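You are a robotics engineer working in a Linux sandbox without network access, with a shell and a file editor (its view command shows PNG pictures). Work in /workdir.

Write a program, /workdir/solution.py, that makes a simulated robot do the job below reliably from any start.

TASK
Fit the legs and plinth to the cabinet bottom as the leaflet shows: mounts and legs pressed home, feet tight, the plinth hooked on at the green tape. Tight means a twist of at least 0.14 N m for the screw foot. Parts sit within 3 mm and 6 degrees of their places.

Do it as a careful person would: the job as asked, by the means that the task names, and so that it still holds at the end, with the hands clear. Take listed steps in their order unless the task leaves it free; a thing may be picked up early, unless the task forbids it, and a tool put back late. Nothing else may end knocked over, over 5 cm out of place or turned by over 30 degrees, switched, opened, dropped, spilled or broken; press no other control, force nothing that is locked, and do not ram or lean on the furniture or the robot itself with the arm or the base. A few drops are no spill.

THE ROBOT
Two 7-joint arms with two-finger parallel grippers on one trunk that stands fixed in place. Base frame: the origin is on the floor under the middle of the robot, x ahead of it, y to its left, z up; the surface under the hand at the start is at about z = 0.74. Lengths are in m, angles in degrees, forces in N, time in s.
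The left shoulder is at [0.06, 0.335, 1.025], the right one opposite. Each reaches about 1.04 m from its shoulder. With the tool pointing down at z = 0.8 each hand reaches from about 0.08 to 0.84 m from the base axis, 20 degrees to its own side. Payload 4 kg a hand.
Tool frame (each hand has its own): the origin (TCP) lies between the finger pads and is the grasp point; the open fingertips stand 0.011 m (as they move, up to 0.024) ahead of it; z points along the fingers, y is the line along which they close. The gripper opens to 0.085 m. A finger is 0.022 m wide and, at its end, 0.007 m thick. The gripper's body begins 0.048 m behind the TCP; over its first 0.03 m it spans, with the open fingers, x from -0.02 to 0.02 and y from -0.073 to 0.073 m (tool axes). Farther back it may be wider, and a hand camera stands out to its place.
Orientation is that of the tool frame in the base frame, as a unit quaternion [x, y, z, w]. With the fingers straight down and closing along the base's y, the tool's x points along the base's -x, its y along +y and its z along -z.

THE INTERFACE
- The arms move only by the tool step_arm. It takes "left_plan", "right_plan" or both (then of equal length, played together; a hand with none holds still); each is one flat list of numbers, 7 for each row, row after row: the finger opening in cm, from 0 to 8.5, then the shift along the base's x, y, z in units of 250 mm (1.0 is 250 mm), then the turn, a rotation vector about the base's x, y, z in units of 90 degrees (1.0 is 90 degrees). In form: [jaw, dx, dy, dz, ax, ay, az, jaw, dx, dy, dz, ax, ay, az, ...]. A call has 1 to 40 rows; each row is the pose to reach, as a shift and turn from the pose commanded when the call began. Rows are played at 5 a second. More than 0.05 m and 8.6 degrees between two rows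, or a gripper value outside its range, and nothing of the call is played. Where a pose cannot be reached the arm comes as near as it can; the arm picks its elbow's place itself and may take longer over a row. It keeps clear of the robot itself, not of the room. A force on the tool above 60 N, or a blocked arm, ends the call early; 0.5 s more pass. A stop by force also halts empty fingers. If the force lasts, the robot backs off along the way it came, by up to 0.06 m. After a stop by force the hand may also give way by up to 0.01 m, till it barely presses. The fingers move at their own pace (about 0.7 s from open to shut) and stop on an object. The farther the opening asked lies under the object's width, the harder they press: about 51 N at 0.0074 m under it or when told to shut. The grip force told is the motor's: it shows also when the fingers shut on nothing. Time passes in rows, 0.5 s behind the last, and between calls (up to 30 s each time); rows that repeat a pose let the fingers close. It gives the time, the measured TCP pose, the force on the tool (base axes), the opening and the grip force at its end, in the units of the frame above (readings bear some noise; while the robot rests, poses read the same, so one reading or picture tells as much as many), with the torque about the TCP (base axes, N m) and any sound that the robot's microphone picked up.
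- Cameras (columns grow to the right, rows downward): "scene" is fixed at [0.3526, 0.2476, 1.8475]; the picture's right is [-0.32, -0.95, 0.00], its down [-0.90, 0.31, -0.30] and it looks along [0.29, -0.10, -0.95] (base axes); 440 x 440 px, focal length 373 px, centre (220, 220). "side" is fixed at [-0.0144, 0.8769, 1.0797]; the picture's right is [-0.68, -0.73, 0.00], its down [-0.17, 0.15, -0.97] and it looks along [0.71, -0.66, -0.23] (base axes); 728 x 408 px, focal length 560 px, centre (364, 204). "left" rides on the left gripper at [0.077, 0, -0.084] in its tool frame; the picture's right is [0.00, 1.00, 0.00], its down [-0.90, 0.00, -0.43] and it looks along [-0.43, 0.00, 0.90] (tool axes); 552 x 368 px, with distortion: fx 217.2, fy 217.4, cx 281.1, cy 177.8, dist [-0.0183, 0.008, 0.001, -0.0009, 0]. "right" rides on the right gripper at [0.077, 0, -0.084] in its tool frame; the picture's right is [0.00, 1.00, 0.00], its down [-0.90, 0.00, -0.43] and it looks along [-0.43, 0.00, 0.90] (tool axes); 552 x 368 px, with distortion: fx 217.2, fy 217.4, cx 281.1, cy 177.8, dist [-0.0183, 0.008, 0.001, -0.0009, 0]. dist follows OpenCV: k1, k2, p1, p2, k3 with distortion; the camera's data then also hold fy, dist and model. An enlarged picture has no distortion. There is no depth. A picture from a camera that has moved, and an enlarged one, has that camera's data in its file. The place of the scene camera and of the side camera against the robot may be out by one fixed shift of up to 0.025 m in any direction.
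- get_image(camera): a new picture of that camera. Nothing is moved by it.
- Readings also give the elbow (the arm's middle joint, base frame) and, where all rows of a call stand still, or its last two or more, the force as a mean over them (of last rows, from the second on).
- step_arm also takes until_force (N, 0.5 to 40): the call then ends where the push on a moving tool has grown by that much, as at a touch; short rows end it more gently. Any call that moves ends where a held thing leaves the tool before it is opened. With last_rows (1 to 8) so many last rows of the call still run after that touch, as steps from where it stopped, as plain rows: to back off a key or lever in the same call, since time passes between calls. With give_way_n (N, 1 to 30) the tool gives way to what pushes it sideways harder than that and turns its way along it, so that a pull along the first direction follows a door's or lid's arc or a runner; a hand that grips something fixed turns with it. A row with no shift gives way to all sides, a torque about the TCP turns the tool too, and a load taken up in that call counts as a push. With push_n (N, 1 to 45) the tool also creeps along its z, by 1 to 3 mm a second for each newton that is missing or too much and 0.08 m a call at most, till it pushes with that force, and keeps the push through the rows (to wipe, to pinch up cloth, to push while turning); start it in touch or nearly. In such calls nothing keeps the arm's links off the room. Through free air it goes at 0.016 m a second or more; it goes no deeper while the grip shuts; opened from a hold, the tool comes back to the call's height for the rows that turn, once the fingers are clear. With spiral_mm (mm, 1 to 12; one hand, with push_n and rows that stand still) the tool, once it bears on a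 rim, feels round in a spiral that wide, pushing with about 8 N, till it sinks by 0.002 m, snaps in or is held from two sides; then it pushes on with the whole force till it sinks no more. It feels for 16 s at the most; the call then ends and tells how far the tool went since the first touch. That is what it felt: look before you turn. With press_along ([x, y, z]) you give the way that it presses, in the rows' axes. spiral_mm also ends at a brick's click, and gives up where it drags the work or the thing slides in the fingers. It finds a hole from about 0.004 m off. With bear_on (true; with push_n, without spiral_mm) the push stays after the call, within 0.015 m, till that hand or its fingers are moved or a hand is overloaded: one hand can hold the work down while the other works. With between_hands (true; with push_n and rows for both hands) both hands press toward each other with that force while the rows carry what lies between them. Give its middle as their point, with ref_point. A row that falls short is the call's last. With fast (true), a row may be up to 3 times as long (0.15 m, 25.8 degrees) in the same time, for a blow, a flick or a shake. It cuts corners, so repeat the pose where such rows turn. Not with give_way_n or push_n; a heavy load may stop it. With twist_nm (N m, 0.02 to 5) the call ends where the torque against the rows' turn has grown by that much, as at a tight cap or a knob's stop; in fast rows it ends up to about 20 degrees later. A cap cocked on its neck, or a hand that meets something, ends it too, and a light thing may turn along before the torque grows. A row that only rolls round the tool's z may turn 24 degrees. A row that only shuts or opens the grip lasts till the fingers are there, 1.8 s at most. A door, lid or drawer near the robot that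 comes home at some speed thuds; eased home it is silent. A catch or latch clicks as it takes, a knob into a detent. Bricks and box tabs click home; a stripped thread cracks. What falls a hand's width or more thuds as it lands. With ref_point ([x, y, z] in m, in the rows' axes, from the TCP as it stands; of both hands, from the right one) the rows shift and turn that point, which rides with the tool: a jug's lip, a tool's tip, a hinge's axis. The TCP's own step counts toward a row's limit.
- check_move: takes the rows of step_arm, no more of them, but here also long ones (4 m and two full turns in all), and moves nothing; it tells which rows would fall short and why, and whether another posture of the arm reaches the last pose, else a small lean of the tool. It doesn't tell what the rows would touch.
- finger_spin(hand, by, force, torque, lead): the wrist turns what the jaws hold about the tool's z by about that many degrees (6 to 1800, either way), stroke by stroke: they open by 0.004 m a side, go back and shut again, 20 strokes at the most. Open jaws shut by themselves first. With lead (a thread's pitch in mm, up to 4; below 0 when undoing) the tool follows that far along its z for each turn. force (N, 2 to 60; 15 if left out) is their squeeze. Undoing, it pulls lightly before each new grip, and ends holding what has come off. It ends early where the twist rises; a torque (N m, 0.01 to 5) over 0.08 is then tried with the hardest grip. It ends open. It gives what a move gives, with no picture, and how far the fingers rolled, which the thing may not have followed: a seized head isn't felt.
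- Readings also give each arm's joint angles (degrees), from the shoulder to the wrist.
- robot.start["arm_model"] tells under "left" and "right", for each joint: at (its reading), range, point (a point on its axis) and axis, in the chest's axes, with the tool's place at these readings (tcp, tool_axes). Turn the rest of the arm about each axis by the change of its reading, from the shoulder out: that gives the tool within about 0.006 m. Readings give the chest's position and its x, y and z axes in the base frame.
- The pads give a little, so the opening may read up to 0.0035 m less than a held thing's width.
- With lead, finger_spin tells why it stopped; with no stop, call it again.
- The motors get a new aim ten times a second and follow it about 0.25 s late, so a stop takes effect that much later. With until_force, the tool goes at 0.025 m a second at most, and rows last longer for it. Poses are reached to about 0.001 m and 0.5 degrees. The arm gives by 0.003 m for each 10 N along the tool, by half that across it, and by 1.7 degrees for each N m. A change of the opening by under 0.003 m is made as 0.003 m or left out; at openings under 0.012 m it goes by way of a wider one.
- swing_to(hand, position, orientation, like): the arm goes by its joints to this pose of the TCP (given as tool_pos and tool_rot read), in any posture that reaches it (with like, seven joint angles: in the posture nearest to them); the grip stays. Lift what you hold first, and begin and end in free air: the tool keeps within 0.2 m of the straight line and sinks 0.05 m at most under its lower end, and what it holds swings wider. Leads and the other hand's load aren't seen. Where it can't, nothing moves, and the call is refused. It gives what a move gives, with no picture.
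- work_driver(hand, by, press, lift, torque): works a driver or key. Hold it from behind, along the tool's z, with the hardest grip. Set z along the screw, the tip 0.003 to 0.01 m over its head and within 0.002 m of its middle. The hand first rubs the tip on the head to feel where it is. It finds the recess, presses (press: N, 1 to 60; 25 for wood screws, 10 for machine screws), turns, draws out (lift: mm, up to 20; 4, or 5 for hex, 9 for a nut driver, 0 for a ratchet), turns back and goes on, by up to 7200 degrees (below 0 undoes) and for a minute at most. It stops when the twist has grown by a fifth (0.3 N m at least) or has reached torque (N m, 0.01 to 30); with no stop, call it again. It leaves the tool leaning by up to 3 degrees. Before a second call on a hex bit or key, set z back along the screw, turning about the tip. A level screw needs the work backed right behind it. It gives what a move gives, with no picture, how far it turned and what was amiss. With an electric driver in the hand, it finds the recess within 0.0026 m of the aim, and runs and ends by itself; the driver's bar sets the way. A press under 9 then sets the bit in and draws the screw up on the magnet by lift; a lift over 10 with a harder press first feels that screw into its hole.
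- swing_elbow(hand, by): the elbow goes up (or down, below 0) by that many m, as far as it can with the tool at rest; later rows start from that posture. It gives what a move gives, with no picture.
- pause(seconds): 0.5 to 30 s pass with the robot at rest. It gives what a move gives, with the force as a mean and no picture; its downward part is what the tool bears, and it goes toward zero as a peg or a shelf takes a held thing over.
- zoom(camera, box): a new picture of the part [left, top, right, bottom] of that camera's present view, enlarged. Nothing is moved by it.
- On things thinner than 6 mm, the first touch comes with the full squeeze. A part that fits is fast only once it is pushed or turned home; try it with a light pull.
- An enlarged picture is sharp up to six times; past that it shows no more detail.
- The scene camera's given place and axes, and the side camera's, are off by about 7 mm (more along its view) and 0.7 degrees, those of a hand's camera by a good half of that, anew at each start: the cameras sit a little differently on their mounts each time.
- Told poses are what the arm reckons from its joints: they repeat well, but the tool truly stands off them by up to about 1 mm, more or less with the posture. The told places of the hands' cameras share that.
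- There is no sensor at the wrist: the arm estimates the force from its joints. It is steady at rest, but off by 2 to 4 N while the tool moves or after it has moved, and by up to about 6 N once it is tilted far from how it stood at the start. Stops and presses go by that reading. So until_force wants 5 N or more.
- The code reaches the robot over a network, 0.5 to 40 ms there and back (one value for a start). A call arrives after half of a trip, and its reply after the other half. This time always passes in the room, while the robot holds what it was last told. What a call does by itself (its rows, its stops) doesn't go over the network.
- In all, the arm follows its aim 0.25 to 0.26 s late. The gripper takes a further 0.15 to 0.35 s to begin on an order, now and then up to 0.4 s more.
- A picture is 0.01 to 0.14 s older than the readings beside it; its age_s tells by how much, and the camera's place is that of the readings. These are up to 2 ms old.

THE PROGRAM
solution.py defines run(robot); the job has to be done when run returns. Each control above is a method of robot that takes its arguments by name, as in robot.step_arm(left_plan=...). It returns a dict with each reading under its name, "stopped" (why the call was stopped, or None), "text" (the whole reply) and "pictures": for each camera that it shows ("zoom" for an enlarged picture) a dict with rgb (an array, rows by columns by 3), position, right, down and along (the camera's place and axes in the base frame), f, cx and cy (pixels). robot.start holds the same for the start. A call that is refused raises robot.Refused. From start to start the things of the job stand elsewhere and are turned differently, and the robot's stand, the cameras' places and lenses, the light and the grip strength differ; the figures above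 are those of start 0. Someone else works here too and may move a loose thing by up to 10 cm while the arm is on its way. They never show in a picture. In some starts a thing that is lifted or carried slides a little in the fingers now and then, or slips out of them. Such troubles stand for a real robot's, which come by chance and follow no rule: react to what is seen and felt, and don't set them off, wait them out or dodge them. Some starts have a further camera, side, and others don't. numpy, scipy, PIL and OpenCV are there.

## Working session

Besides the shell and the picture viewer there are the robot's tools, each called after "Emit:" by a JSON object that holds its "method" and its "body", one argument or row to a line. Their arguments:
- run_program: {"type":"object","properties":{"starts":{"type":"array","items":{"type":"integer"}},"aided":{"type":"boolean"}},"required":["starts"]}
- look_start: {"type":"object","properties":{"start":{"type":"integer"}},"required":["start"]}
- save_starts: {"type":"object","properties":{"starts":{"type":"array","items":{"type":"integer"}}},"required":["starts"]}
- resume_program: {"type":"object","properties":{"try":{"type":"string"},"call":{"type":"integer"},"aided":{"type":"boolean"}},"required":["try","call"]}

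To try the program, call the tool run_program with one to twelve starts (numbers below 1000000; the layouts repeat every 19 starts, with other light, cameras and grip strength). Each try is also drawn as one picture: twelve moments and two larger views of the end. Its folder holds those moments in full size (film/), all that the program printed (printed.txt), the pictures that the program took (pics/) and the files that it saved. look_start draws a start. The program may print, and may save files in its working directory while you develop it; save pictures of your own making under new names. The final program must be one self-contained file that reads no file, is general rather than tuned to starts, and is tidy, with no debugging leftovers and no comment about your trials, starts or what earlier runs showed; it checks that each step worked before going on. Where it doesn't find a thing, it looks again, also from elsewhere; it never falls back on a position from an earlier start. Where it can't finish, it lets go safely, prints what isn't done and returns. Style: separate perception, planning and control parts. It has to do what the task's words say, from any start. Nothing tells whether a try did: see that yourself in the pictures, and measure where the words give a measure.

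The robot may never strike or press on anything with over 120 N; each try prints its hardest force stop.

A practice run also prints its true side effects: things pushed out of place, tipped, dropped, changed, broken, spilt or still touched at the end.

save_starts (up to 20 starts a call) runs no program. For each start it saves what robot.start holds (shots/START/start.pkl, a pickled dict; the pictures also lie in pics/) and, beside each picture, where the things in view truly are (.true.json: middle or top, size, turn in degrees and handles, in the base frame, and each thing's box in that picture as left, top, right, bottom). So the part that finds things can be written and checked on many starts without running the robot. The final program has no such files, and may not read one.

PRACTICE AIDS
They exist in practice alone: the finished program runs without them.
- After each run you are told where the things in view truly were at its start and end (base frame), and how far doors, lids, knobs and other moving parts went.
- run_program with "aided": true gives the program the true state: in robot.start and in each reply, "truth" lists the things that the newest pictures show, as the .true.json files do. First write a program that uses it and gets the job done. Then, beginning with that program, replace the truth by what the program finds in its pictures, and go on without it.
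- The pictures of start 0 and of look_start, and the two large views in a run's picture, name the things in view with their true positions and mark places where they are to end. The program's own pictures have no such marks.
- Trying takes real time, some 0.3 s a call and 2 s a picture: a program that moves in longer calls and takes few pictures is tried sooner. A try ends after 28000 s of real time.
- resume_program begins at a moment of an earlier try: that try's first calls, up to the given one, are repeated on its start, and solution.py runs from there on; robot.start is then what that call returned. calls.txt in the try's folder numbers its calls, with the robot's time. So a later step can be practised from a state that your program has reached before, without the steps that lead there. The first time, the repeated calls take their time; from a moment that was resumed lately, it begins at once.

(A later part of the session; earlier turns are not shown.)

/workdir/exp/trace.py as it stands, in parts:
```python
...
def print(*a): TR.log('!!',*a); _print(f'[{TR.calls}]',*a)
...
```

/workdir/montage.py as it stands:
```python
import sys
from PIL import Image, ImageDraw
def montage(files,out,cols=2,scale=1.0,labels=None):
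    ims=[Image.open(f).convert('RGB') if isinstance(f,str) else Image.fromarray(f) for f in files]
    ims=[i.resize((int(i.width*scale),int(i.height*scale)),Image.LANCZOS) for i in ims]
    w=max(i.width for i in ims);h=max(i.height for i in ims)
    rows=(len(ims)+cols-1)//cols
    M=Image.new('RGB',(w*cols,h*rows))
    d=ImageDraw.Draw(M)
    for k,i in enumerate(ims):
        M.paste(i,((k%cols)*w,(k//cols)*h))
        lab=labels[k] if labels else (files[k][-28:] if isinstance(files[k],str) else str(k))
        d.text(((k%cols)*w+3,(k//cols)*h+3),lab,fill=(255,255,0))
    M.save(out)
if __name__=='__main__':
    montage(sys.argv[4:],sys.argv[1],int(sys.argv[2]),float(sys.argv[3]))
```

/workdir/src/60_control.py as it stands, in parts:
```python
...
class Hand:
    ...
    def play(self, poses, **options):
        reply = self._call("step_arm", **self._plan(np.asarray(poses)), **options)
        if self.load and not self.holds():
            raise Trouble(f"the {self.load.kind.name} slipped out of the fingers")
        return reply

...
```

```bash
cd /workdir && awk '$1>=732 && $1<=812' runs/029_start87/joints.txt | sed -e 's/  */ /g' -e 's/step_arm //' | cut -c1-250; cat src/60_control.py
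```

```text
733 1216.7 r 7 [540.9 370.6 914.6] [0.721, 0.578, 0.298, -0.24] [32.7, 65.7, -46.5, 51.4, 30.6, 32.5, 16.8] 0.0555 [0.3, -2.3, -0.5] [0.31, -0.01, 0.04] right joints allow a turn about the tool's z of: [230.0, -170.0]
734 1218.4 r 6 [540.6 371.3 898.5] [0.721, 0.578, 0.298, -0.24] [32.8, 66.8, -45.9, 52.0, 30.8, 30.9, 16.8] 0.0555 [0.1, -1.5, 1.2] [0.39, -0.03, 0.14] right joints allow a turn about the tool's z of: [240.0, -170.0]
735 1219.5 r 1 [540.4 370.6 896.5] [0.721, 0.578, 0.297, -0.24] [32.7, 66.8, -45.9, 52.3, 30.8, 30.6, 16.8] 0.0729 [0.3, -1.4, -3.3] [0.68, -0.14, 0.15] right joints allow a turn about the tool's z of: [240.0, -170.0]
736 1221.3 r 6 [530. 321.7 946.1] [0.722, 0.577, 0.298, -0.24] [26.5, 58.5, -47.3, 63.2, 29.2, 29.6, 15.4] 0.0729 [-0.6, 0.2, 0.1] [-0.01, 0.02, 0.2] right joints allow a turn about the tool's z of: [240.0, -180.0]
738 1224.5 r 13 [ 427.5 -21.2 1080.4] [0.781, 0.625, 0.001, -0.001] [12.8, 30.4, -49.0, 69.5, 22.4, 89.4, 19.5] 0.0729 [-1.3, -0.6, -1.5] [-0.07, -0.19, 0.06] right joints allow a turn about the tool's z of: [210.0, -180.0]
739 1228.5 swing_to r 0 [ 249.3 -680.4 1079.6] [0.907, -0.422, 0.0, -0.003] [-62.0, 12.1, 0.0, 86.5, -0.2, 81.5, 12.1] 0.0729 [-0.8, 1.7, 0.4] [-0.21, -0.07, 0.22] 
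740 1229.2 l 1 [ 250.2 679.7 1079.7] [0.907, 0.421, 0.002, -0.002] [-60.4, 11.7, 1.5, 87.0, -0.3, 81.0, 12.1] 0.0723 [0.4, -0.6, -1.6] [0.12, -0.06, -0.07] left joints allow a turn about the tool's z of: [170.0, -190.0]
742 1233.0 l 16 [523.3 420.8 987. ] [0.785, 0.619, -0.001, -0.001] [-14.4, 25.3, -4.8, 85.1, 2.3, 69.8, -67.3] 0.0723 [0.3, 0.8, 0.1] [-0.23, -0.1, 0.08] left joints allow a turn about the tool's z of: [290.0, -120.0]
743 1234.2 l 3 [540.1 370.4 976.4] [0.765, 0.643, 0.0, 0.004] [-8.2, 26.7, -4.6, 84.9, 1.8, 68.2, -76.6] 0.0723 [-0.4, 0.2, 0.1] [-0.03, -0.19, 0.05] left joints allow a turn about the tool's z of: [300.0, -150.0]
745 1235.0 l 1 [541.1 372.2 956.9] [0.768, 0.64, 0.0, -0.002] [-7.9, 28.2, -4.3, 86.3, 2.4, 65.7, -76.5] 0.0723 [0.7, -1.0, -0.1] [0.1, -0.16, -0.04] left joints allow a turn about the tool's z of: [300.0, -150.0]
746 1237.7 l 11 [542. 370.9 905.6] [0.765, 0.644, 0.0, -0.001] [-8.5, 31.6, -5.6, 91.0, 3.6, 57.7, -78.2] 0.0723 [-0.6, 0.6, 1.8] [-0.11, -0.3, 0.07] left joints allow a turn about the tool's z of: [300.0, -150.0]
747 1239.5 l 1 [541.6 371. 906. ] [0.765, 0.644, 0.0, -0.001] [-8.5, 31.5, -5.6, 91.1, 3.6, 57.6, -78.2] 0.0555 [-0.6, 0.9, 2.0] [-0.18, -0.26, 0.08] left joints allow a turn about the tool's z of: [300.0, -150.0]
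748 1243.2 l 16 [541.2 372.3 905. ] [0.938, -0.346, -0.002, 0.0] [-27.2, 36.6, -36.0, 90.3, 23.6, 61.1, 25.6] 0.0555 [-4.4, 1.7, 1.3] [-0.13, -0.48, 0.1] left joints allow a turn about the tool's z of: [180.0, -270.0]
749 1244.5 l 1 [541.1 371.1 904.8] [0.938, -0.346, -0.002, 0.0] [-27.2, 36.5, -36.0, 90.3, 23.6, 61.1, 25.4] 0.0729 [-1.2, 0.5, 0.8] [-0.19, -0.31, 0.06] left joints allow a turn about the tool's z of: [180.0, -270.0]
750 1248.3 l 16 [541.7 371.3 905.2] [0.767, 0.641, 0.002, 0.001] [-7.6, 31.3, -3.8, 91.5, 2.4, 57.0, -76.9] 0.0732 [-1.0, 0.6, -0.2] [-0.04, -0.31, -0.02] left joints allow a turn about the tool's z of: [300.0, -150.0]
751 1249.9 l 1 [541.4 371.4 905.6] [0.767, 0.641, 0.002, 0.001] [-7.6, 31.3, -3.9, 91.5, 2.4, 57.0, -76.8] 0.0552 [-1.2, 0.5, 2.1] [-0.01, -0.19, -0.06] left joints allow a turn about the tool's z of: [300.0, -150.0]
752 1254.8 l 16 [541.2 371.8 904.5] [0.94, -0.341, -0.002, 0.002] [-27.3, 36.6, -36.0, 90.2, 23.4, 61.1, 25.0] 0.0552 [0.2, 1.5, 4.3] [-0.23, 0.05, -0.01] left joints allow a turn about the tool's z of: [180.0, -270.0]
753 1256.0 l 1 [541.6 371.4 903.3] [0.94, -0.34, 0.0, 0.0] [-27.1, 36.6, -35.8, 90.5, 23.6, 60.7, 24.8] 0.0723 [-0.6, 0.9, 1.1] [-0.14, -0.38, 0.06] left joints allow a turn about the tool's z of: [180.0, -270.0]
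754 1259.7 l 16 [541.2 371.8 903.6] [0.767, 0.642, 0.0, 0.0] [-7.7, 31.5, -3.9, 91.4, 2.4, 57.1, -76.9] 0.0723 [-0.4, 0.5, -0.7] [-0.09, -0.27, -0.08] left joints allow a turn about the tool's z of: [300.0, -150.0]
755 1261.7 l 1 [541.2 371.5 904. ] [0.767, 0.642, 0.0, 0.0] [-7.7, 31.5, -4.0, 91.4, 2.4, 57.2, -76.9] 0.0552 [-0.1, 0.8, -0.6] [-0.13, -0.32, -0.09] left joints allow a turn about the tool's z of: [300.0, -150.0]
756 1267.0 l 16 [541.1 371.5 903. ] [0.938, -0.345, 0.0, -0.003] [-27.1, 36.5, -35.9, 90.8, 24.0, 60.5, 25.0] 0.0552 [0.5, 1.2, 0.0] [-0.09, -0.05, 0.01] left joints allow a turn about the tool's z of: [180.0, -270.0]
757 1268.1 l 1 [540.9 370.6 902.9] [0.938, -0.345, 0.0, -0.003] [-27.0, 36.5, -35.9, 90.8, 23.9, 60.4, 24.9] 0.0723 [0.3, 1.0, -0.1] [-0.05, -0.13, 0.03] left joints allow a turn about the tool's z of: [180.0, -270.0]
758 1271.9 l 16 [541.5 372. 903.1] [0.766, 0.643, 0.002, 0.002] [-7.6, 31.4, -3.7, 91.8, 2.3, 56.5, -76.8] 0.0723 [0.0, 0.2, 0.9] [-0.1, -0.15, -0.01] left joints allow a turn about the tool's z of: [300.0, -150.0]
759 1273.9 l 1 [541.4 371.5 903.5] [0.767, 0.642, 0.003, 0.002] [-7.6, 31.4, -3.8, 91.8, 2.3, 56.6, -76.8] 0.0561 [0.0, 0.0, 1.0] [-0.16, -0.24, -0.08] left joints allow a turn about the tool's z of: [300.0, -150.0]
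760 1279.6 l 16 [541.2 371.4 902.6] [0.939, -0.344, -0.002, 0.001] [-27.2, 36.8, -36.0, 90.5, 23.7, 60.7, 25.1] 0.0561 [0.5, 1.5, 2.9] [-0.37, 0.08, -0.07] left joints allow a turn about the tool's z of: [180.0, -270.0]
761 1280.7 l 1 [541.3 371.3 901.4] [0.939, -0.344, -0.003, -0.003] [-26.7, 36.7, -35.7, 90.6, 24.1, 60.6, 24.6] 0.0732 [1.6, 0.5, 0.7] [-0.13, -0.03, -0.02] left joints allow a turn about the tool's z of: [180.0, -270.0]
762 1284.5 l 16 [542. 371.5 902.4] [0.765, 0.644, 0.003, -0.002] [-7.1, 31.6, -3.5, 91.6, 2.7, 56.7, -77.5] 0.0732 [-1.0, 0.6, -0.3] [-0.16, -0.34, -0.05] left joints allow a turn about the tool's z of: [300.0, -150.0]
763 1286.3 l 1 [541.6 371.6 902.8] [0.766, 0.643, 0.003, -0.002] [-7.2, 31.5, -3.6, 91.6, 2.7, 56.7, -77.4] 0.0552 [-1.4, 0.8, 2.2] [-0.16, -0.31, 0.05] left joints allow a turn about the tool's z of: [300.0, -150.0]
764 1290.1 l 16 [541.2 371.5 901.9] [0.94, -0.341, 0.001, 0.001] [-27.5, 36.7, -36.1, 90.8, 23.7, 60.2, 24.9] 0.0552 [-1.3, -0.1, 4.0] [-0.08, -0.12, 0.12] left joints allow a turn about the tool's z of: [180.0, -270.0]
765 1291.8 l 1 [541.2 371.5 901.9] [0.94, -0.341, 0.001, 0.001] [-27.5, 36.7, -36.1, 90.8, 23.6, 60.2, 24.9] 0.0723 [-0.5, -0.5, -0.3] [-0.05, -0.2, 0.08] left joints allow a turn about the tool's z of: [180.0, -270.0]
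766 1295.6 l 16 [541. 371. 899.5] [0.767, 0.641, -0.002, -0.001] [-7.6, 31.9, -3.9, 91.6, 2.3, 56.8, -76.8] 0.0723 [1.0, 0.1, 1.2] [-0.12, 0.08, 0.0] left joints allow a turn about the tool's z of: [300.0, -150.0]
767 1297.6 l 1 [541.4 371. 899.1] [0.768, 0.641, -0.001, 0.001] [-7.7, 32.0, -3.9, 91.6, 2.4, 56.6, -76.7] 0.0552 [0.3, -0.4, 1.7] [-0.01, -0.14, 0.01] left joints allow a turn about the tool's z of: [300.0, -150.0]
768 1301.3 l 16 [541.2 371.8 898.2] [0.939, -0.344, -0.001, -0.001] [-27.0, 37.0, -35.7, 90.9, 24.2, 60.1, 24.7] 0.0552 [-1.2, 3.1, -0.7] [-0.3, -0.23, -0.02] left joints allow a turn about the tool's z of: [180.0, -270.0]
769 1302.7 l 1 [541.3 371.6 900.8] [0.939, -0.345, 0.001, -0.002] [-27.1, 36.7, -35.9, 91.0, 24.0, 60.1, 24.9] 0.0723 [-0.2, 0.8, -0.1] [-0.13, -0.26, 0.03] left joints allow a turn about the tool's z of: [180.0, -270.0]
770 1306.4 l 16 [541.8 371.2 900.3] [0.766, 0.643, 0.001, 0.003] [-7.6, 31.6, -3.8, 92.0, 2.1, 56.1, -76.7] 0.0723 [-0.2, 0.1, -0.9] [-0.14, -0.15, -0.05] left joints allow a turn about the tool's z of: [300.0, -150.0]
771 1308.3 l 1 [541.6 371.2 899.2] [0.767, 0.642, 0.001, 0.003] [-7.7, 31.7, -3.8, 92.1, 2.2, 55.9, -76.7] 0.0555 [0.0, 0.3, -0.3] [-0.11, -0.18, -0.05] left joints allow a turn about the tool's z of: [300.0, -150.0]
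772 1312.8 l 16 [540.7 371.7 898.3] [0.939, -0.343, 0.0, 0.002] [-27.3, 36.9, -35.8, 91.0, 23.7, 59.9, 25.0] 0.0555 [2.1, 2.9, -0.8] [0.0, 0.19, 0.13] left joints allow a turn about the tool's z of: [180.0, -270.0]
773 1314.0 l 1 [541.2 371.4 899.2] [0.939, -0.344, 0.003, -0.001] [-27.2, 36.6, -35.7, 91.3, 23.9, 59.5, 24.9] 0.0729 [-0.5, -0.4, -0.3] [0.05, -0.28, -0.03] left joints allow a turn about the tool's z of: [180.0, -270.0]
774 1317.7 l 16 [541.1 370.4 899.1] [0.766, 0.643, -0.001, 0.001] [-7.5, 31.8, -3.8, 91.9, 2.3, 56.4, -77.1] 0.0729 [0.8, 0.2, 0.1] [-0.07, 0.02, -0.05] left joints allow a turn about the tool's z of: [300.0, -150.0]
775 1319.4 l 1 [541.2 370.7 899.3] [0.766, 0.643, -0.001, 0.001] [-7.5, 31.9, -3.8, 91.8, 2.3, 56.5, -77.0] 0.0552 [1.3, 0.4, 0.3] [-0.01, 0.06, 0.01] left joints allow a turn about the tool's z of: [300.0, -150.0]
776 1321.3 l 16 [541.5 372.3 897.4] [0.969, 0.249, -0.002, 0.001] [-16.5, 33.4, -17.5, 91.3, 11.2, 57.1, -33.3] 0.0435 [0.5, -0.2, 1.8] [0.1, -0.09, 0.0] left joints allow a turn about the tool's z of: [250.0, -200.0] stopped in row 7 (left hand): th
777 1322.2 l 1 [541.8 372.2 897.8] [0.969, 0.249, -0.001, 0.002] [-16.6, 33.4, -17.6, 91.3, 11.1, 57.1, -33.1] 0.0729 [0.8, -0.5, 0.9] [0.03, -0.15, 0.08] left joints allow a turn about the tool's z of: [250.0, -200.0]
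778 1324.3 l 7 [541.3 371.4 898.7] [0.768, 0.64, -0.001, 0.001] [-7.3, 31.9, -3.3, 91.9, 2.0, 56.3, -76.2] 0.0729 [1.1, -0.1, -1.8] [0.02, 0.01, 0.03] left joints allow a turn about the tool's z of: [300.0, -150.0]
779 1325.5 l 1 [541.2 371.6 898.5] [0.768, 0.64, -0.001, 0.001] [-7.3, 31.9, -3.3, 91.8, 2.0, 56.3, -76.2] 0.0468 [1.3, -0.1, -1.7] [-0.01, 0.04, 0.0] left joints allow a turn about the tool's z of: [300.0, -150.0]
780 1326.6 l 1 [541.2 371.6 898.5] [0.768, 0.64, -0.001, 0.001] [-7.3, 31.9, -3.3, 91.8, 2.0, 56.3, -76.2] 0.0549 [1.3, -0.1, -1.7] [-0.02, 0.06, 0.0] left joints allow a turn about the tool's z of: [300.0, -150.0]
781 1329.1 l 10 [541. 371.5 948.1] [0.768, 0.64, -0.001, 0.001] [-7.2, 28.5, -3.1, 87.4, 1.5, 64.1, -75.8] 0.0549 [0.8, 0.7, -1.9] [-0.08, -0.09, -0.14] left joints allow a turn about the tool's z of: [300.0, -150.0]
783 1331.1 l 7 [ 538.3 370.9 1080.2] [0.768, 0.64, -0.001, 0.001] [-7.7, 23.5, -4.3, 70.5, 1.6, 86.1, -75.9] 0.0549 [0.6, 1.1, 0.4] [-0.08, -0.07, -0.06] left joints allow a turn about the tool's z of: [290.0, -110.0]
784 1336.3 swing_to l 0 [ 250.2 680.2 1080.5] [0.906, 0.424, -0.001, -0.002] [-58.6, 11.9, 3.7, 86.7, -0.5, 81.5, 12.1] 0.0549 [1.0, 0.0, 0.1] [0.21, -0.09, 0.02] 
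790 1338.3 l 1 [ 250.2 680.2 1080.5] [0.906, 0.424, -0.001, -0.002] [-58.6, 11.9, 3.7, 86.7, -0.5, 81.5, 12.1] 0.0852 [1.2, -0.1, 0.1] [0.21, -0.08, 0.03] left joints allow a turn about the tool's z of: [170.0, -190.0]
792 1342.4 l 16 [ 453.2 392.2 1064.4] [0.834, -0.538, 0.092, 0.08] [-41.6, 14.3, -28.0, 90.1, -7.4, 76.8, 81.7] 0.0852 [-0.9, 0.6, 0.7] [-0.17, -0.3, 0.04] left joints allow a turn about the tool's z of: [160.0, -270.0]
793 1343.5 l 3 [ 478.6 357.1 1063.3] [0.76, -0.637, 0.1, 0.085] [-37.7, 18.2, -31.5, 86.3, -5.8, 77.5, 88.7] 0.0852 [0.1, 0.7, -0.1] [-0.24, -0.09, -0.05] left joints allow a turn about the tool's z of: [150.0, -280.0]
796 1344.9 l 1 [ 478.4 357.4 1063.4] [0.76, -0.636, 0.1, 0.085] [-37.8, 18.2, -31.5, 86.4, -5.9, 77.4, 88.7] 0.0723 [0.2, 0.7, -0.1] [-0.24, -0.07, -0.06] left joints allow a turn about the tool's z of: [150.0, -280.0]
798 1348.7 l 16 [ 483.6 329. 1007.2] [0.98, 0.191, 0.041, 0.037] [-12.9, 14.8, -13.2, 97.5, 0.0, 62.6, -21.7] 0.0723 [-1.0, -1.0, 1.5] [0.15, -0.24, 0.13] left joints allow a turn about the tool's z of: [260.0, -160.0]
799 1351.1 l 9 [485.7 313.1 980. ] [0.804, 0.594, 0.002, 0.0] [-0.1, 19.5, -3.1, 95.4, 1.3, 65.0, -76.3] 0.0723 [0.0, 1.7, 0.5] [-0.19, -0.15, 0.05] left joints allow a turn about the tool's z of: [310.0, -110.0]
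801 1351.9 l 1 [485.6 314.5 960.7] [0.805, 0.593, 0.002, -0.001] [-0.1, 20.8, -2.9, 97.4, 1.4, 61.9, -76.1] 0.0723 [0.7, -0.6, 0.1] [0.08, -0.14, 0.07] left joints allow a turn about the tool's z of: [310.0, -110.0]
802 1354.7 l 11 [486. 314.1 909.9] [0.805, 0.593, 0.0, -0.001] [-1.1, 24.8, -4.4, 102.1, 2.5, 53.3, -77.2] 0.0723 [0.4, 1.7, 1.7] [-0.27, -0.1, 0.03] left joints allow a turn about the tool's z of: [310.0, -160.0]
803 1356.6 l 1 [486. 314.1 910.3] [0.805, 0.593, -0.002, 0.003] [-1.7, 24.7, -4.7, 102.1, 2.0, 53.3, -76.6] 0.0549 [0.6, 1.4, 1.3] [-0.36, -0.13, -0.06] left joints allow a turn about the tool's z of: [310.0, -160.0]
804 1361.5 l 16 [485.9 312. 908.8] [0.917, -0.399, -0.001, -0.005] [-20.9, 28.9, -34.0, 101.6, 19.8, 55.5, 25.7] 0.0549 [0.2, -4.2, 0.2] [0.23, 0.09, 0.09] left joints allow a turn about the tool's z of: [190.0, -280.0]
805 1363.1 l 1 [486. 312.2 908.7] [0.917, -0.399, -0.002, -0.005] [-20.8, 28.9, -34.0, 101.5, 19.9, 55.6, 25.7] 0.0723 [-0.1, -0.1, -0.5] [-0.02, -0.22, -0.04] left joints allow a turn about the tool's z of: [190.0, -280.0]
806 1366.8 l 16 [486.5 316.8 908.4] [0.804, 0.595, 0.006, -0.001] [-0.4, 24.5, -3.3, 102.8, 2.4, 52.3, -77.1] 0.0723 [0.1, 0.3, 0.3] [-0.05, -0.12, 0.05] left joints allow a turn about the tool's z of: [310.0, -160.0]
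807 1368.7 l 1 [485.2 317.1 909.4] [0.804, 0.595, 0.004, -0.004] [-0.3, 24.6, -3.3, 102.4, 2.5, 53.0, -77.1] 0.0555 [-2.2, 2.4, 0.9] [-0.18, -0.15, -0.08] left joints allow a turn about the tool's z of: [310.0, -160.0]
808 1371.4 l 16 [485.9 315.4 908.2] [0.987, 0.163, -0.002, -0.003] [-9.2, 26.0, -15.8, 101.6, 8.8, 53.9, -29.1] 0.0555 [-0.8, 0.5, -0.2] [-0.1, -0.4, -0.04] left joints allow a turn about the tool's z of: [260.0, -220.0] stopped in row 9 (left hand):
809 1372.6 l 1 [486.2 315.4 907.5] [0.987, 0.163, -0.007, -0.004] [-9.1, 26.4, -15.7, 101.1, 8.8, 54.6, -29.0] 0.0723 [-0.1, 1.3, -0.6] [-0.26, -0.15, 0.07] left joints allow a turn about the tool's z of: [260.0, -220.0]
810 1374.7 l 8 [486.1 314.3 909.3] [0.803, 0.596, 0.001, 0.0] [0.8, 24.6, -1.5, 102.4, 0.9, 53.0, -76.0] 0.0723 [0.7, 1.1, -2.2] [-0.25, -0.01, 0.01] left joints allow a turn about the tool's z of: [310.0, -160.0]
811 1376.5 l 1 [484.6 315.2 909.7] [0.803, 0.595, -0.001, -0.002] [0.8, 24.5, -1.5, 102.4, 1.0, 53.3, -75.9] 0.0555 [-3.1, 2.2, 1.2] [-0.21, 0.08, -0.06] left joints allow a turn about the tool's z of: [310.0, -160.0]
812 1377.4 l 16 [485. 314.8 909.5] [0.821, 0.571, 0.001, -0.001] [0.4, 24.4, -2.1, 102.5, 1.2, 53.0, -72.7] 0.0561 [2.7, 1.2, -0.9] [-0.17, 0.03, -0.04] left joints allow a turn about the tool's z of: [310.0, -170.0] stopped in row 2 (left hand): the
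# ======================================================================================
# Control
# ======================================================================================

WIDE_OPEN = 0.085
SQUEEZE = 0.010
COMPLIANCE = np.array([0.00015, 0.00015, 0.0003])
PRESS_HOME = 45
PRESS_LIGHTLY = 10


class Camera:
    """One camera with its calibration; it takes enlarged pictures, which have no distortion."""

    def __init__(self, robot, name):
        self.robot, self.name, self.first = robot, name, robot.start["pictures"][name]
        self.size = np.array(np.shape(self.first["rgb"])[1::-1], float)
        self.correction, self.balance = np.eye(4), colour_balance(self.first)

    def picture(self, middle, magnification):
        half = self.size / 2 / magnification
        middle = np.clip(middle, half, self.size - half)
        box = np.concatenate([middle - half, middle + half]).tolist()
        picture = self.robot.zoom(camera=self.name, box=box)["pictures"]["zoom"]
        return dict(picture, rgb=balanced(picture["rgb"], self.balance))

    def close_up(self, told, points, margin):
        """A view that shows the points with a margin (metres) round them."""
        local = apply(inverse(told @ self.correction), points)
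        depth = np.maximum(local[:, 2:], 0.03)
        low, high = (np.clip(self.first["f"] * (local[:, :2] + side * margin) / depth + [self.first["cx"], self.first["cy"]],
                             0, self.size) for side in (-1, 1))
        low, high = low.min(axis=0), high.max(axis=0)
        picture = self.picture((low + high) / 2, np.clip(np.min(self.size / (high - low + 1)), 1, 6))
        return View(picture, told, self.correction)

    def overview(self):
        """All that a fixed camera sees, at twice its resolution."""
        tiles = [self.picture(self.size * corner, 2) for corner in itertools.product((0.25, 0.75), repeat=2)]
        return View(stitch([self.picture(self.size / 2, 1), *tiles], 2), camera_pose(self.first), self.correction)


class Hand:
    """One arm with its gripper and camera."""

    def __init__(self, robot, name, readings):
        self.robot, self.name, self.readings = robot, name, readings
        chest = frame(readings["chest position"], np.array(readings["chest axes"]).T)
        self.arm = ArmModel(robot.start["arm_model"][name], chest)
        self.camera = Camera(robot, name)
        self.home = frame([0.25, 0.68 * self.arm.outward, 1.08], leaning(50 * self.arm.outward, 0))
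        self.jaw, self.load, self.snapped = WIDE_OPEN, None, False

    def _read(self, key):
        return np.array(self.readings[f"{self.name}_{key}"], float)

    @property
    def pose(self):
        return frame(self._read("tool_pos"), Rotation.from_quat(self._read("tool_rot")).as_matrix())

    @property
    def joints(self):
        return self._read("joint angles")

    @property
    def width(self):
        return float(self._read("width"))

    def holds(self):
        return self.load is not None and abs(self.width - self.load.width) < SQUEEZE / 2

    @property
    def held(self):
        return Part(self.load.kind, self.pose @ self.load.grasp)

    def spheres(self):
        spheres = hand_spheres(max(self.width, self.jaw))
        return spheres if self.load is None else np.vstack([spheres, skin_spheres(self.load.kind, self.load.grasp)])

    def view(self, points, margin=0.015):
        """A close view of some points, in which the gripper is ruled out."""
        view = self.camera.close_up(self.pose @ CAMERA_IN_TOOL, points, margin)
        view.hide(pad_pieces(self.width) + linkage_pieces(self.width), self.pose, 0.001)
        return view

    def _call(self, tool, **arguments):
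        try:
            reply = getattr(self.robot, tool)(**arguments)
        except self.robot.Refused as refusal:
            raise Trouble(f"{tool} was refused: {refusal}") from None
        self.readings.update(reply)
        self.snapped |= "heard: snap" in reply["text"]
        return reply

    def _plan(self, poses):
        """The rows that lead through the poses from where the tool is."""
        spins = rotation_vector(poses[:, :3, :3] @ self.pose[:3, :3].T)
        for row in range(1, len(spins)):
            spins[row] = min(spins[row], spins[row] - 360 * unit(spins[row]), key=lambda s: np.linalg.norm(s - spins[row - 1]))
        rows = np.column_stack([np.full(len(poses), 100 * self.jaw), (poses[:, :3, 3] - self.pose[:3, 3]) / 0.25, spins / 90])
        return {f"{self.name}_plan": rows.ravel().tolist()}

    def play(self, poses, **options):
        reply = self._call("step_arm", **self._plan(np.asarray(poses)), **options)
        if self.load and not self.holds():
            raise Trouble(f"the {self.load.kind.name} slipped out of the fingers")
        return reply

    def open_to(self, opening):
        self.jaw, self.load, self.snapped = min(opening, WIDE_OPEN), None, False
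        self.play([self.pose])

    def grip(self, width):
        """Shut the fingers hard on a thing of this width, and check that they found it."""
        self.open_to(width - SQUEEZE)
        if abs(self.width - width) > 0.004:
            raise Trouble("the fingers did not find the part")

    def move(self, *waypoints, step=0.035):
        """Go through free air on straight ways."""
        poses = along([self.pose, *waypoints], step)
        for first in range(0, len(poses), 16):
            rows = poses[first:first + 16]
            stopped = self.play(rows)["stopped"]
            for _ in range(2):
                if not self.is_at(rows[-1]) and (not stopped or "left the tool" in stopped):
                    stopped = self.play(along([self.pose, rows[-1]], step)[:16])["stopped"]
            if stopped or not self.is_at(rows[-1]):
                raise Trouble(f"the {self.name} hand did not arrive: {stopped or 'out of reach'}")

    def is_at(self, pose):
        return np.all(np.less(offset(self.pose, pose), (0.003, 2)))

    def feel(self, pose, force=8, step=0.005):
        """Go straight to a pose unless something is touched; returns how far short of it the tool stands."""
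        self.play(along([self.pose, pose], step, 3)[:40], until_force=force)
        return offset(self.pose, pose)[0]

    def close_in(self, pose):
        """Bring the open fingers round a part, gently."""
        self.move(backed(pose, 0.05))
        if all(self.feel(pose) > 0.002 for _ in range(2)):
            raise Trouble("something is in the fingers' way")

    def seek(self, radius):
        """Feel round in a spiral (radius in mm) until what is held sinks into an opening."""
        self.play([self.pose] * 5, push_n=PRESS_LIGHTLY, spiral_mm=radius, press_along=[0, 0, -1])

    def wipe(self, shift):
        """Move sideways while bearing lightly down."""
        self.play(along([self.pose, shifted(self.pose, shift)], 0.004), push_n=PRESS_LIGHTLY, press_along=[0, 0, -1])

    def press(self):
        """Push firmly straight down, harder still if nothing snaps home, and ease off again."""
        free = self._read("wrist_force")
        self.play([self.pose] * 12, push_n=PRESS_HOME, press_along=[0, 0, -1])
        if not self.snapped:
            self.play([shifted(self.pose, -0.0003 * row * UP) for row in range(1, 9)])
        axes = self.pose[:3, :3]
        give = axes @ (COMPLIANCE * (axes.T @ (self._read("wrist_force") - free)))
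        self.play([shifted(self.pose, share * give) for share in (0.5, 1)])

    def twist(self, stroke, width, torque, limit):
        """Grip a thing, turn it clockwise down its thread by the limit angle at most, let go and turn back.

        The stroke is slow if the limit is near. Returns the angle turned, and whether the torque stopped the hand.
        """
        self.grip(width)
        start = self.pose
        poses = stroke[1:] if limit > offset(stroke[0], stroke[-1])[1] + 45 else along(stroke, 0.05, 2.6)[:40]
        angles = np.array([offset(pose, stroke[0])[1] for pose in poses])
        stopped = self.play(shifted(poses, -np.outer(angles / 360 * THREAD_PITCH, UP))[angles < limit], twist_nm=torque)["stopped"]
        angle = offset(self.pose, start)[1]
        self.open_to(width + max(JAW_PLAYS))
        back = stroke[int(np.clip(angle / STROKE_STEP - 0.5, 0, len(stroke) - 1))::-1]
        self.move(*shifted(back, -angle / 360 * THREAD_PITCH * UP))
        return angle, bool(stopped)

    def can_follow(self, waypoints):
        poses = along([self.pose, *waypoints], 0.02, 5)
        poses = poses[np.unique(np.linspace(0, len(poses) - 1, 40).round().astype(int))]
        return f"{self.name} hand would fall short" not in self._call("check_move", **self._plan(poses))

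    def swing(self, pose, like):
        """Go by the joints to a pose, in the posture nearest to the given joint angles; False if the arm cannot."""
        try:
            reply = self._call("swing_to", hand=self.name, position=pose[:3, 3].tolist(), like=like.tolist(),
                               orientation=Rotation.from_matrix(pose[:3, :3]).as_quat().tolist())
        except Trouble:
            return False
        if reply["stopped"]:
            raise Trouble(f"the {self.name} arm was stopped: {reply['stopped']}")
        return True

    def _glide(self, paths, onward=()):
        """Take the first of some paths from whose end the arm can also go onward; False if there is none."""
        for path in itertools.islice(paths, 3):
            if self.can_follow([*path, *onward]):
                self.move(*path)
                return True
        return False

    def rise(self, bench):
        """Go aloft, where the arm can swing; False if there is no way."""
        return any(self._glide(plan_paths(bench, self.arm, self.joints, self.pose, aloft, (), self.spheres()))
                   for aloft in plan_aloft(self.arm, self.pose))

    def travel(self, bench, end, onward=()):
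        """Go to a pose clear of all that is known, changing the arm's posture aloft if need be."""
        arm, spheres = self.arm, self.spheres()
        if self._glide(plan_paths(bench, arm, self.joints, self.pose, end, onward, spheres), onward):
            return
        descents = list(itertools.islice(plan_descents(bench, arm, self.joints, end, onward, spheres), 3))
        if descents and (self.is_at(self.home) or self.rise(bench)):
            for aloft, posture, path in descents:
                if self.swing(aloft, posture) and self._glide([path], onward):
                    return
        raise Trouble(f"the {self.name} hand finds no way")

    def park(self, bench=None):
        """Get out of the scene camera's view and the other hand's way."""
        if self.is_at(self.home):
            return
        if not ((bench is None or self.rise(bench)) and self.swing(self.home, next(self.arm.ranked_postures(self.home, np.zeros(7))))):
            raise Trouble(f"the {self.name} hand finds no way aside")
```

```bash
cd /workdir && ls runs/029_start87 | grep -E "^v0(7[0-9]|8|9)|^v10"; python3 montage.py view/a.jpg 3 0.8 runs/029_start87/v0717_survey.jpg runs/029_start87/v0744_sight.jpg runs/029_start87/v0794_sight.jpg runs/029_start87/v0795_seated.jpg runs/029_start87/v0800_sight.jpg runs/029_start87/v1000_survey.jpg
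```

```text
v0717_survey.jpg
v0723_refind.jpg
v0731_held.jpg
v0732_sight.jpg
v0744_sight.jpg
v0794_sight.jpg
v0795_seated.jpg
v0800_sight.jpg
v0967_sight.jpg
v0968_seated.jpg
v0973_sight.jpg
v1000_survey.jpg
v1005_sight.jpg
v1006_seated.jpg
v1020_sight.jpg
v1021_seated.jpg
v1029_sight.jpg
v1030_seated.jpg
v1043_sight.jpg
v1044_seated.jpg
v1048_refind.jpg
v1052_refind.jpg
v1059_held.jpg
v1060_sight.jpg
v1073_sight.jpg
v1074_seated.jpg
```

View /workdir/view/a.jpg

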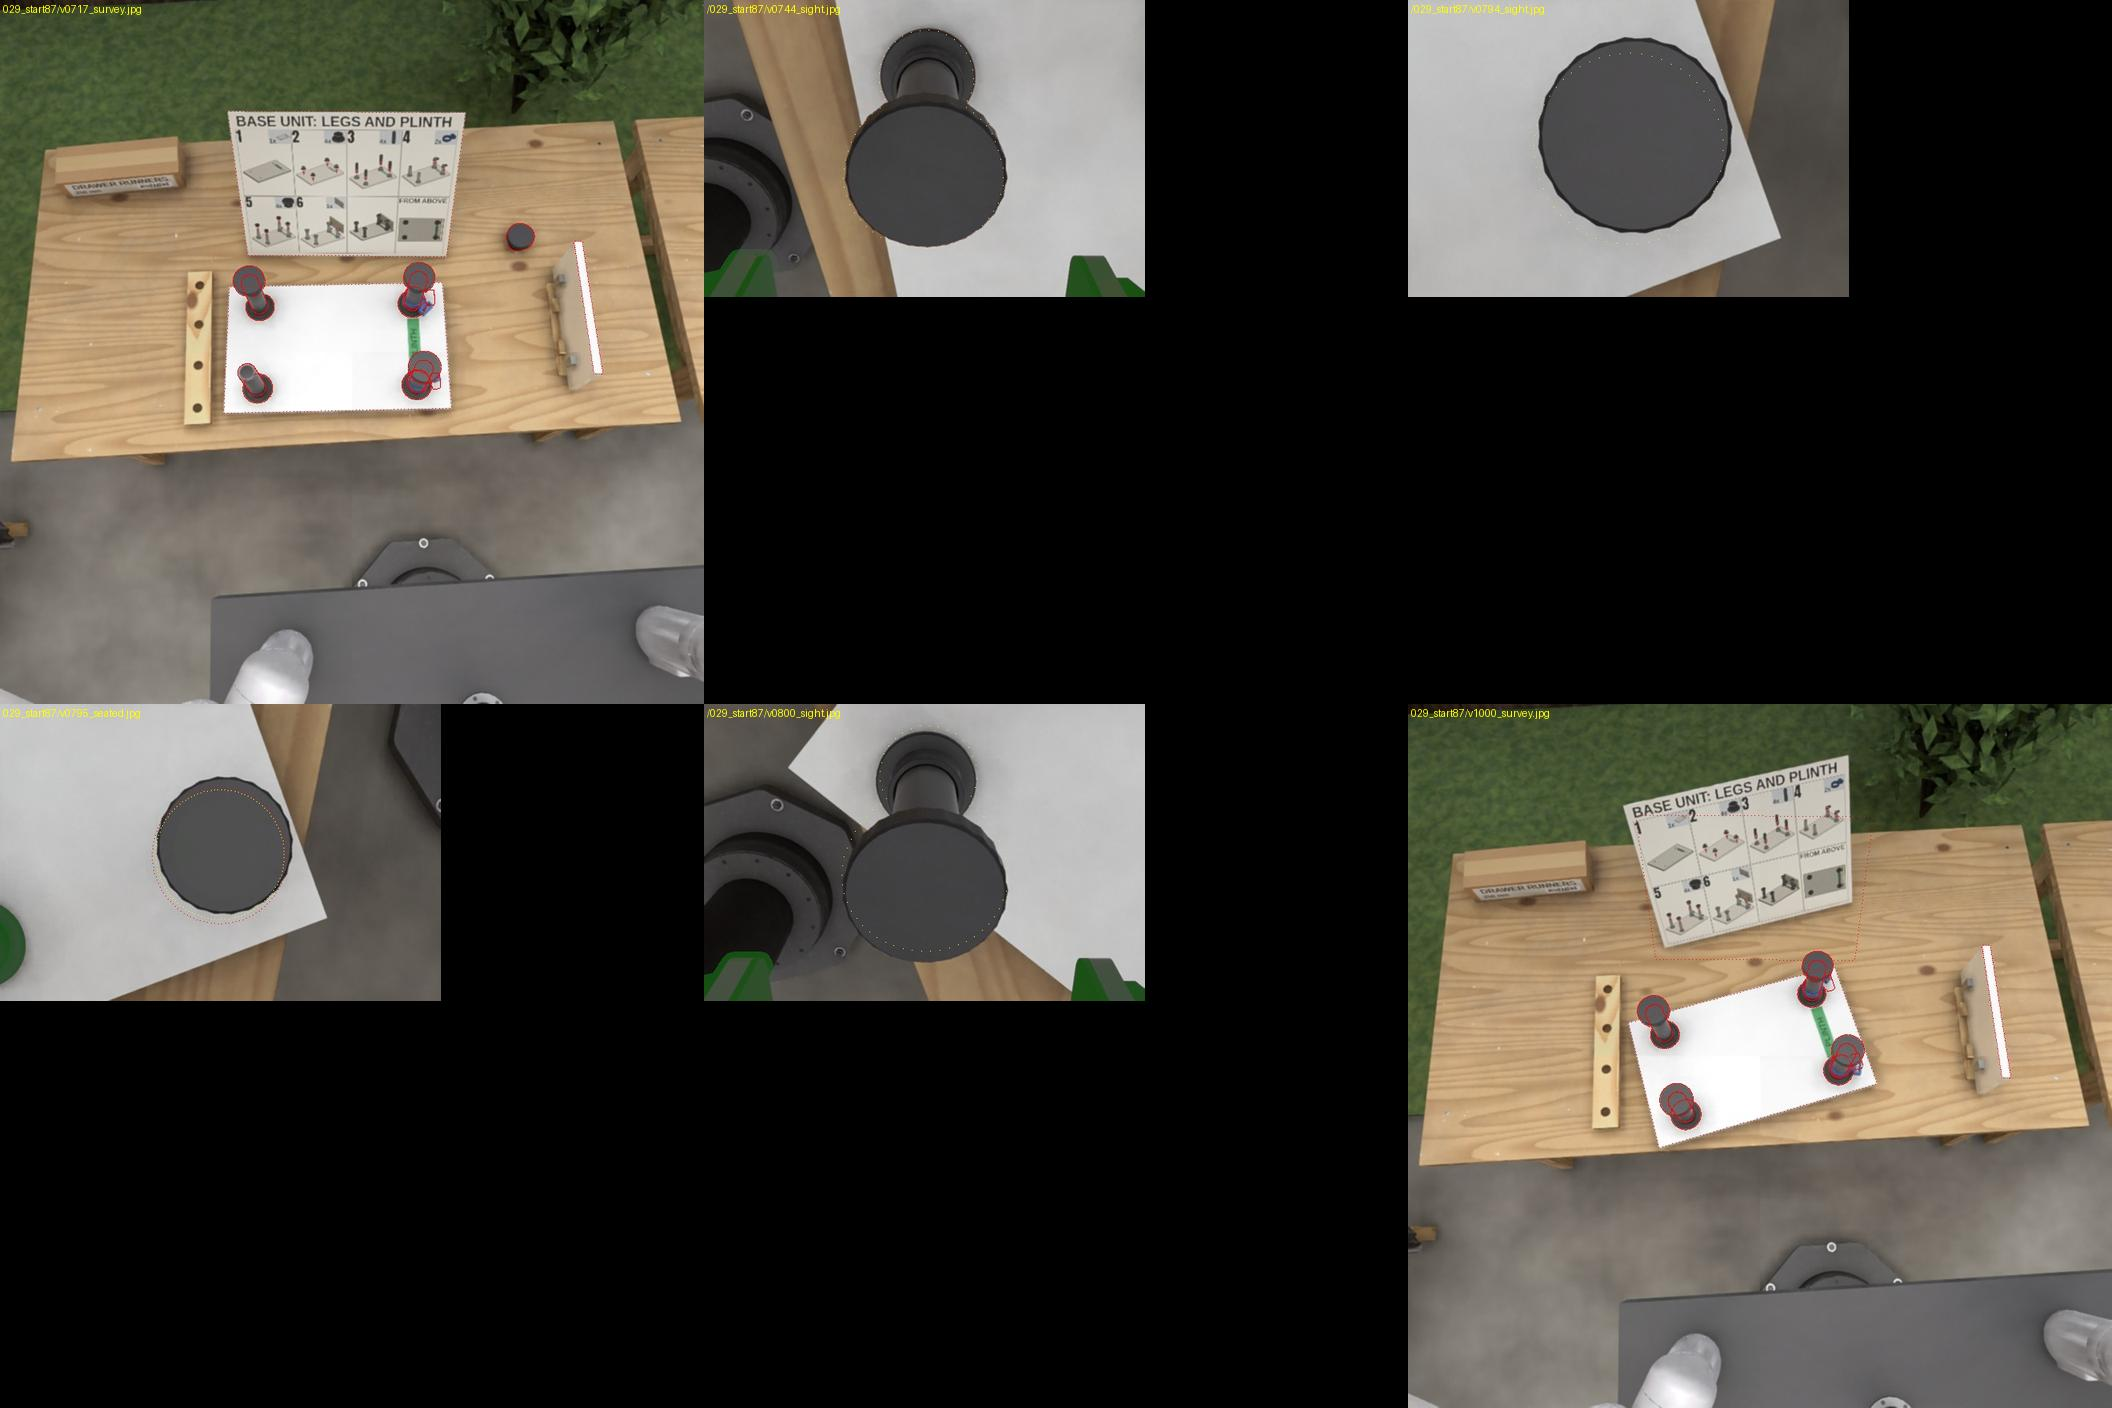

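```bash
cd /workdir && grep -E "survey|===|FINAL panel" runs/029_start88/log.txt | cut -c1-110 | head -60; tail -40 runs/029_start87/printed.txt; ls runs/029_start87/film runs/029_start87/*.png runs/029_start87/*.txt
```

```text
[   7   14.3] survey panel err [ 10.7 -33.5   0. ] yaw -1.88/-2.0 loose p c c f f f m m m l f m l l l missing 
[  54   77.8] === mount 1 attempt 0
[  59   77.8] survey panel err [ 0.4  0.5 -0.3] yaw -1.70/-2.0 loose p c c f m f f m m l f m l l l missing [0,
[  82  114.4] === mount 3 attempt 0
[  90  121.5] survey panel err [ 0.1 -0.3 -0.3] yaw -1.55/-2.0 loose p c c f f f m m l f m l l l missing [0, 0
[ 114  155.0] === mount 0 attempt 0
[ 122  164.1] survey panel err [ 0.3 -0.3 -0.3] yaw -1.58/-2.0 loose p c c f f f m m l f l l l missing [0, 0, 
[ 142  196.8] === mount 2 attempt 0
[ 150  204.1] survey panel err [ 0.3 -0.4 -0.3] yaw -1.58/-2.0 loose p c c f f f m l f l l l missing [0, 0, 0,
[ 170  235.3] === leg 1 attempt 0
[ 178  242.3] survey panel err [ 0.3 -0.3 -0.3] yaw -1.58/-2.0 loose p c c f f f f l l l l missing [0, 0, 0, 0
[ 205  282.0] === leg 3 attempt 0
[ 213  293.1] survey panel err [ 0.2 -0.3 -0.3] yaw -1.58/-2.0 loose p c c f f f f l l l missing [0, 0, 0, 0, 
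[ 258  349.7] === leg 0 attempt 0
[ 266  358.6] survey panel err [ 0.3 -0.2 -0.3] yaw -1.58/-2.0 loose p c c f f f l f l missing [0, 0, 0, 0, 0]
[ 314  438.1] === leg 2 attempt 0
[ 322  447.7] survey panel err [ 0.4 -0.1 -0.3] yaw -1.56/-2.0 loose p c c f f f f l missing [0, 0, 0, 0, 0] l
[ 366  510.4] === clip 1 attempt 0
[ 374  517.4] survey panel err [-0.6 -0.1 -0.3] yaw -1.57/-2.0 loose p c c f f f f missing [0, 0, 0, 0, 0] lea
[ 396  557.6] === clip 0 attempt 0
[ 404  564.8] survey panel err [-0.6 -0.1 -0.3] yaw -1.57/-2.0 loose p c f f f f missing [0, 0, 0, 0, 0] leafl
[ 430  612.2] === foot 1 attempt 0
[ 438  618.4] survey panel err [-0.6 -0.1 -0.3] yaw -1.58/-2.0 loose p f f f f missing [0, 0, 0, 0, 0] leaflet
[ 566  846.5] === foot 3 attempt 0
[ 574  853.0] survey panel err [ 0.3  0.4 -0.3] yaw -1.85/-2.0 loose p f f f missing [0, 0, 0, 0, 0] leaflet T
[ 661 1029.8] === foot 0 attempt 0
[ 669 1037.3] survey panel err [ 0.1  0.6 -0.3] yaw -1.91/-2.0 loose p f f missing [0, 0, 0, 0, 0] leaflet Tru
[ 759 1211.8] === foot 2 attempt 0
[ 767 1217.7] survey panel err [-0.2  0.3 -0.3] yaw 16.36/16.0 loose p f missing [0, 0, 0, 0, 0] leaflet True 
[ 848 1387.4] === plinth 0 attempt 0
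[ 856 1395.2] survey panel err [-0.2 -0.  -0.3] yaw 16.02/16.0 loose p missing [0, 0, 0, 0, 0] leaflet True ra
[ 903 1459.5] FINAL panel [602. 175. 758.] 16.02
[779] Trouble: the fingers did not find the part.
[952] Trouble: the fingers did not find the part.
runs/029_start87/calls.txt
runs/029_start87/film.png
runs/029_start87/joints.txt
runs/029_start87/log.txt
runs/029_start87/printed.txt

runs/029_start87/film:
00_0s.png
01_57s.png
02_107s.png
03_175s.png
04_272s.png
05_424s.png
06_592s.png
07_775s.png
08_956s.png
09_1182s.png
10_1455s.png
11_1713s.png
```

```bash
cd /workdir && cat > t_pm.py <<'E'
import glob,re,sys,pickle,numpy as np
# panel pose history from logs: report big jumps in the true yaw / believed position
for d in sorted(glob.glob('runs/0[12]*')):
    fs=sorted(glob.glob(d+'/k*.pkl')); last=None; out=[]
    try: L=[l for l in open(d+'/log.txt') if '===' in l]
    except: continue
    for f in fs:
        if 'travel' in f or 'tumbled' in f or 'search' in f: continue
        T=[t for t in pickle.load(open(f,'rb')).get('truth',[]) if 'panel' in t['name']]
        if not T: continue
        c=np.array(T[0]['centre']); y=T[0]['yaw']; n=int(f.split('/k')[1][:4])
        if last and (np.linalg.norm(c-last[0])>.012 or abs(y-last[1])>4):
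            step=[l.split('===')[1].strip() for l in L if int(l[1:5])<=last[2]][-1:]
            out.append(f'{last[2]}-{n} {step} d={np.round((c-last[0])*1e3)} dyaw={y-last[1]}')
        last=(c,y,n)
    if out: print(d[5:],' | '.join(out),flush=True)
E
python3 t_pm.py
```

```text
015_start18 212-233 ['mount 2 attempt 0'] d=[-15.  -7.   0.] dyaw=-4.0
018_start1 276-284 ['leg 0 attempt 0'] d=[-84.  19.   0.] dyaw=23.0
018_start12 528-588 ['foot 1 attempt 0'] d=[-59. -49.   0.] dyaw=24.0
023_start49 563-625 ['foot 3 attempt 0'] d=[ 28. -13.   0.] dyaw=10.0
023_start50 214-233 ['leg 1 attempt 0'] d=[ -8. -18.   0.] dyaw=3.0
025_start65 454-475 ['mount 3 attempt 4'] d=[-21.  -7.   0.] dyaw=5.0
026_start69 807-884 ['foot 2 attempt 0'] d=[-26. -12.   0.] dyaw=-9.0
029_start87 744-794 ['foot 2 attempt 0'] d=[17. 11.  8.] dyaw=33.0 | 800-967 ['foot 2 attempt 1'] d=[-24. -23.  -8.] dyaw=-18.0
029_start88 692-772 ['foot 0 attempt 0'] d=[-52.  21.   0.] dyaw=18.0
```

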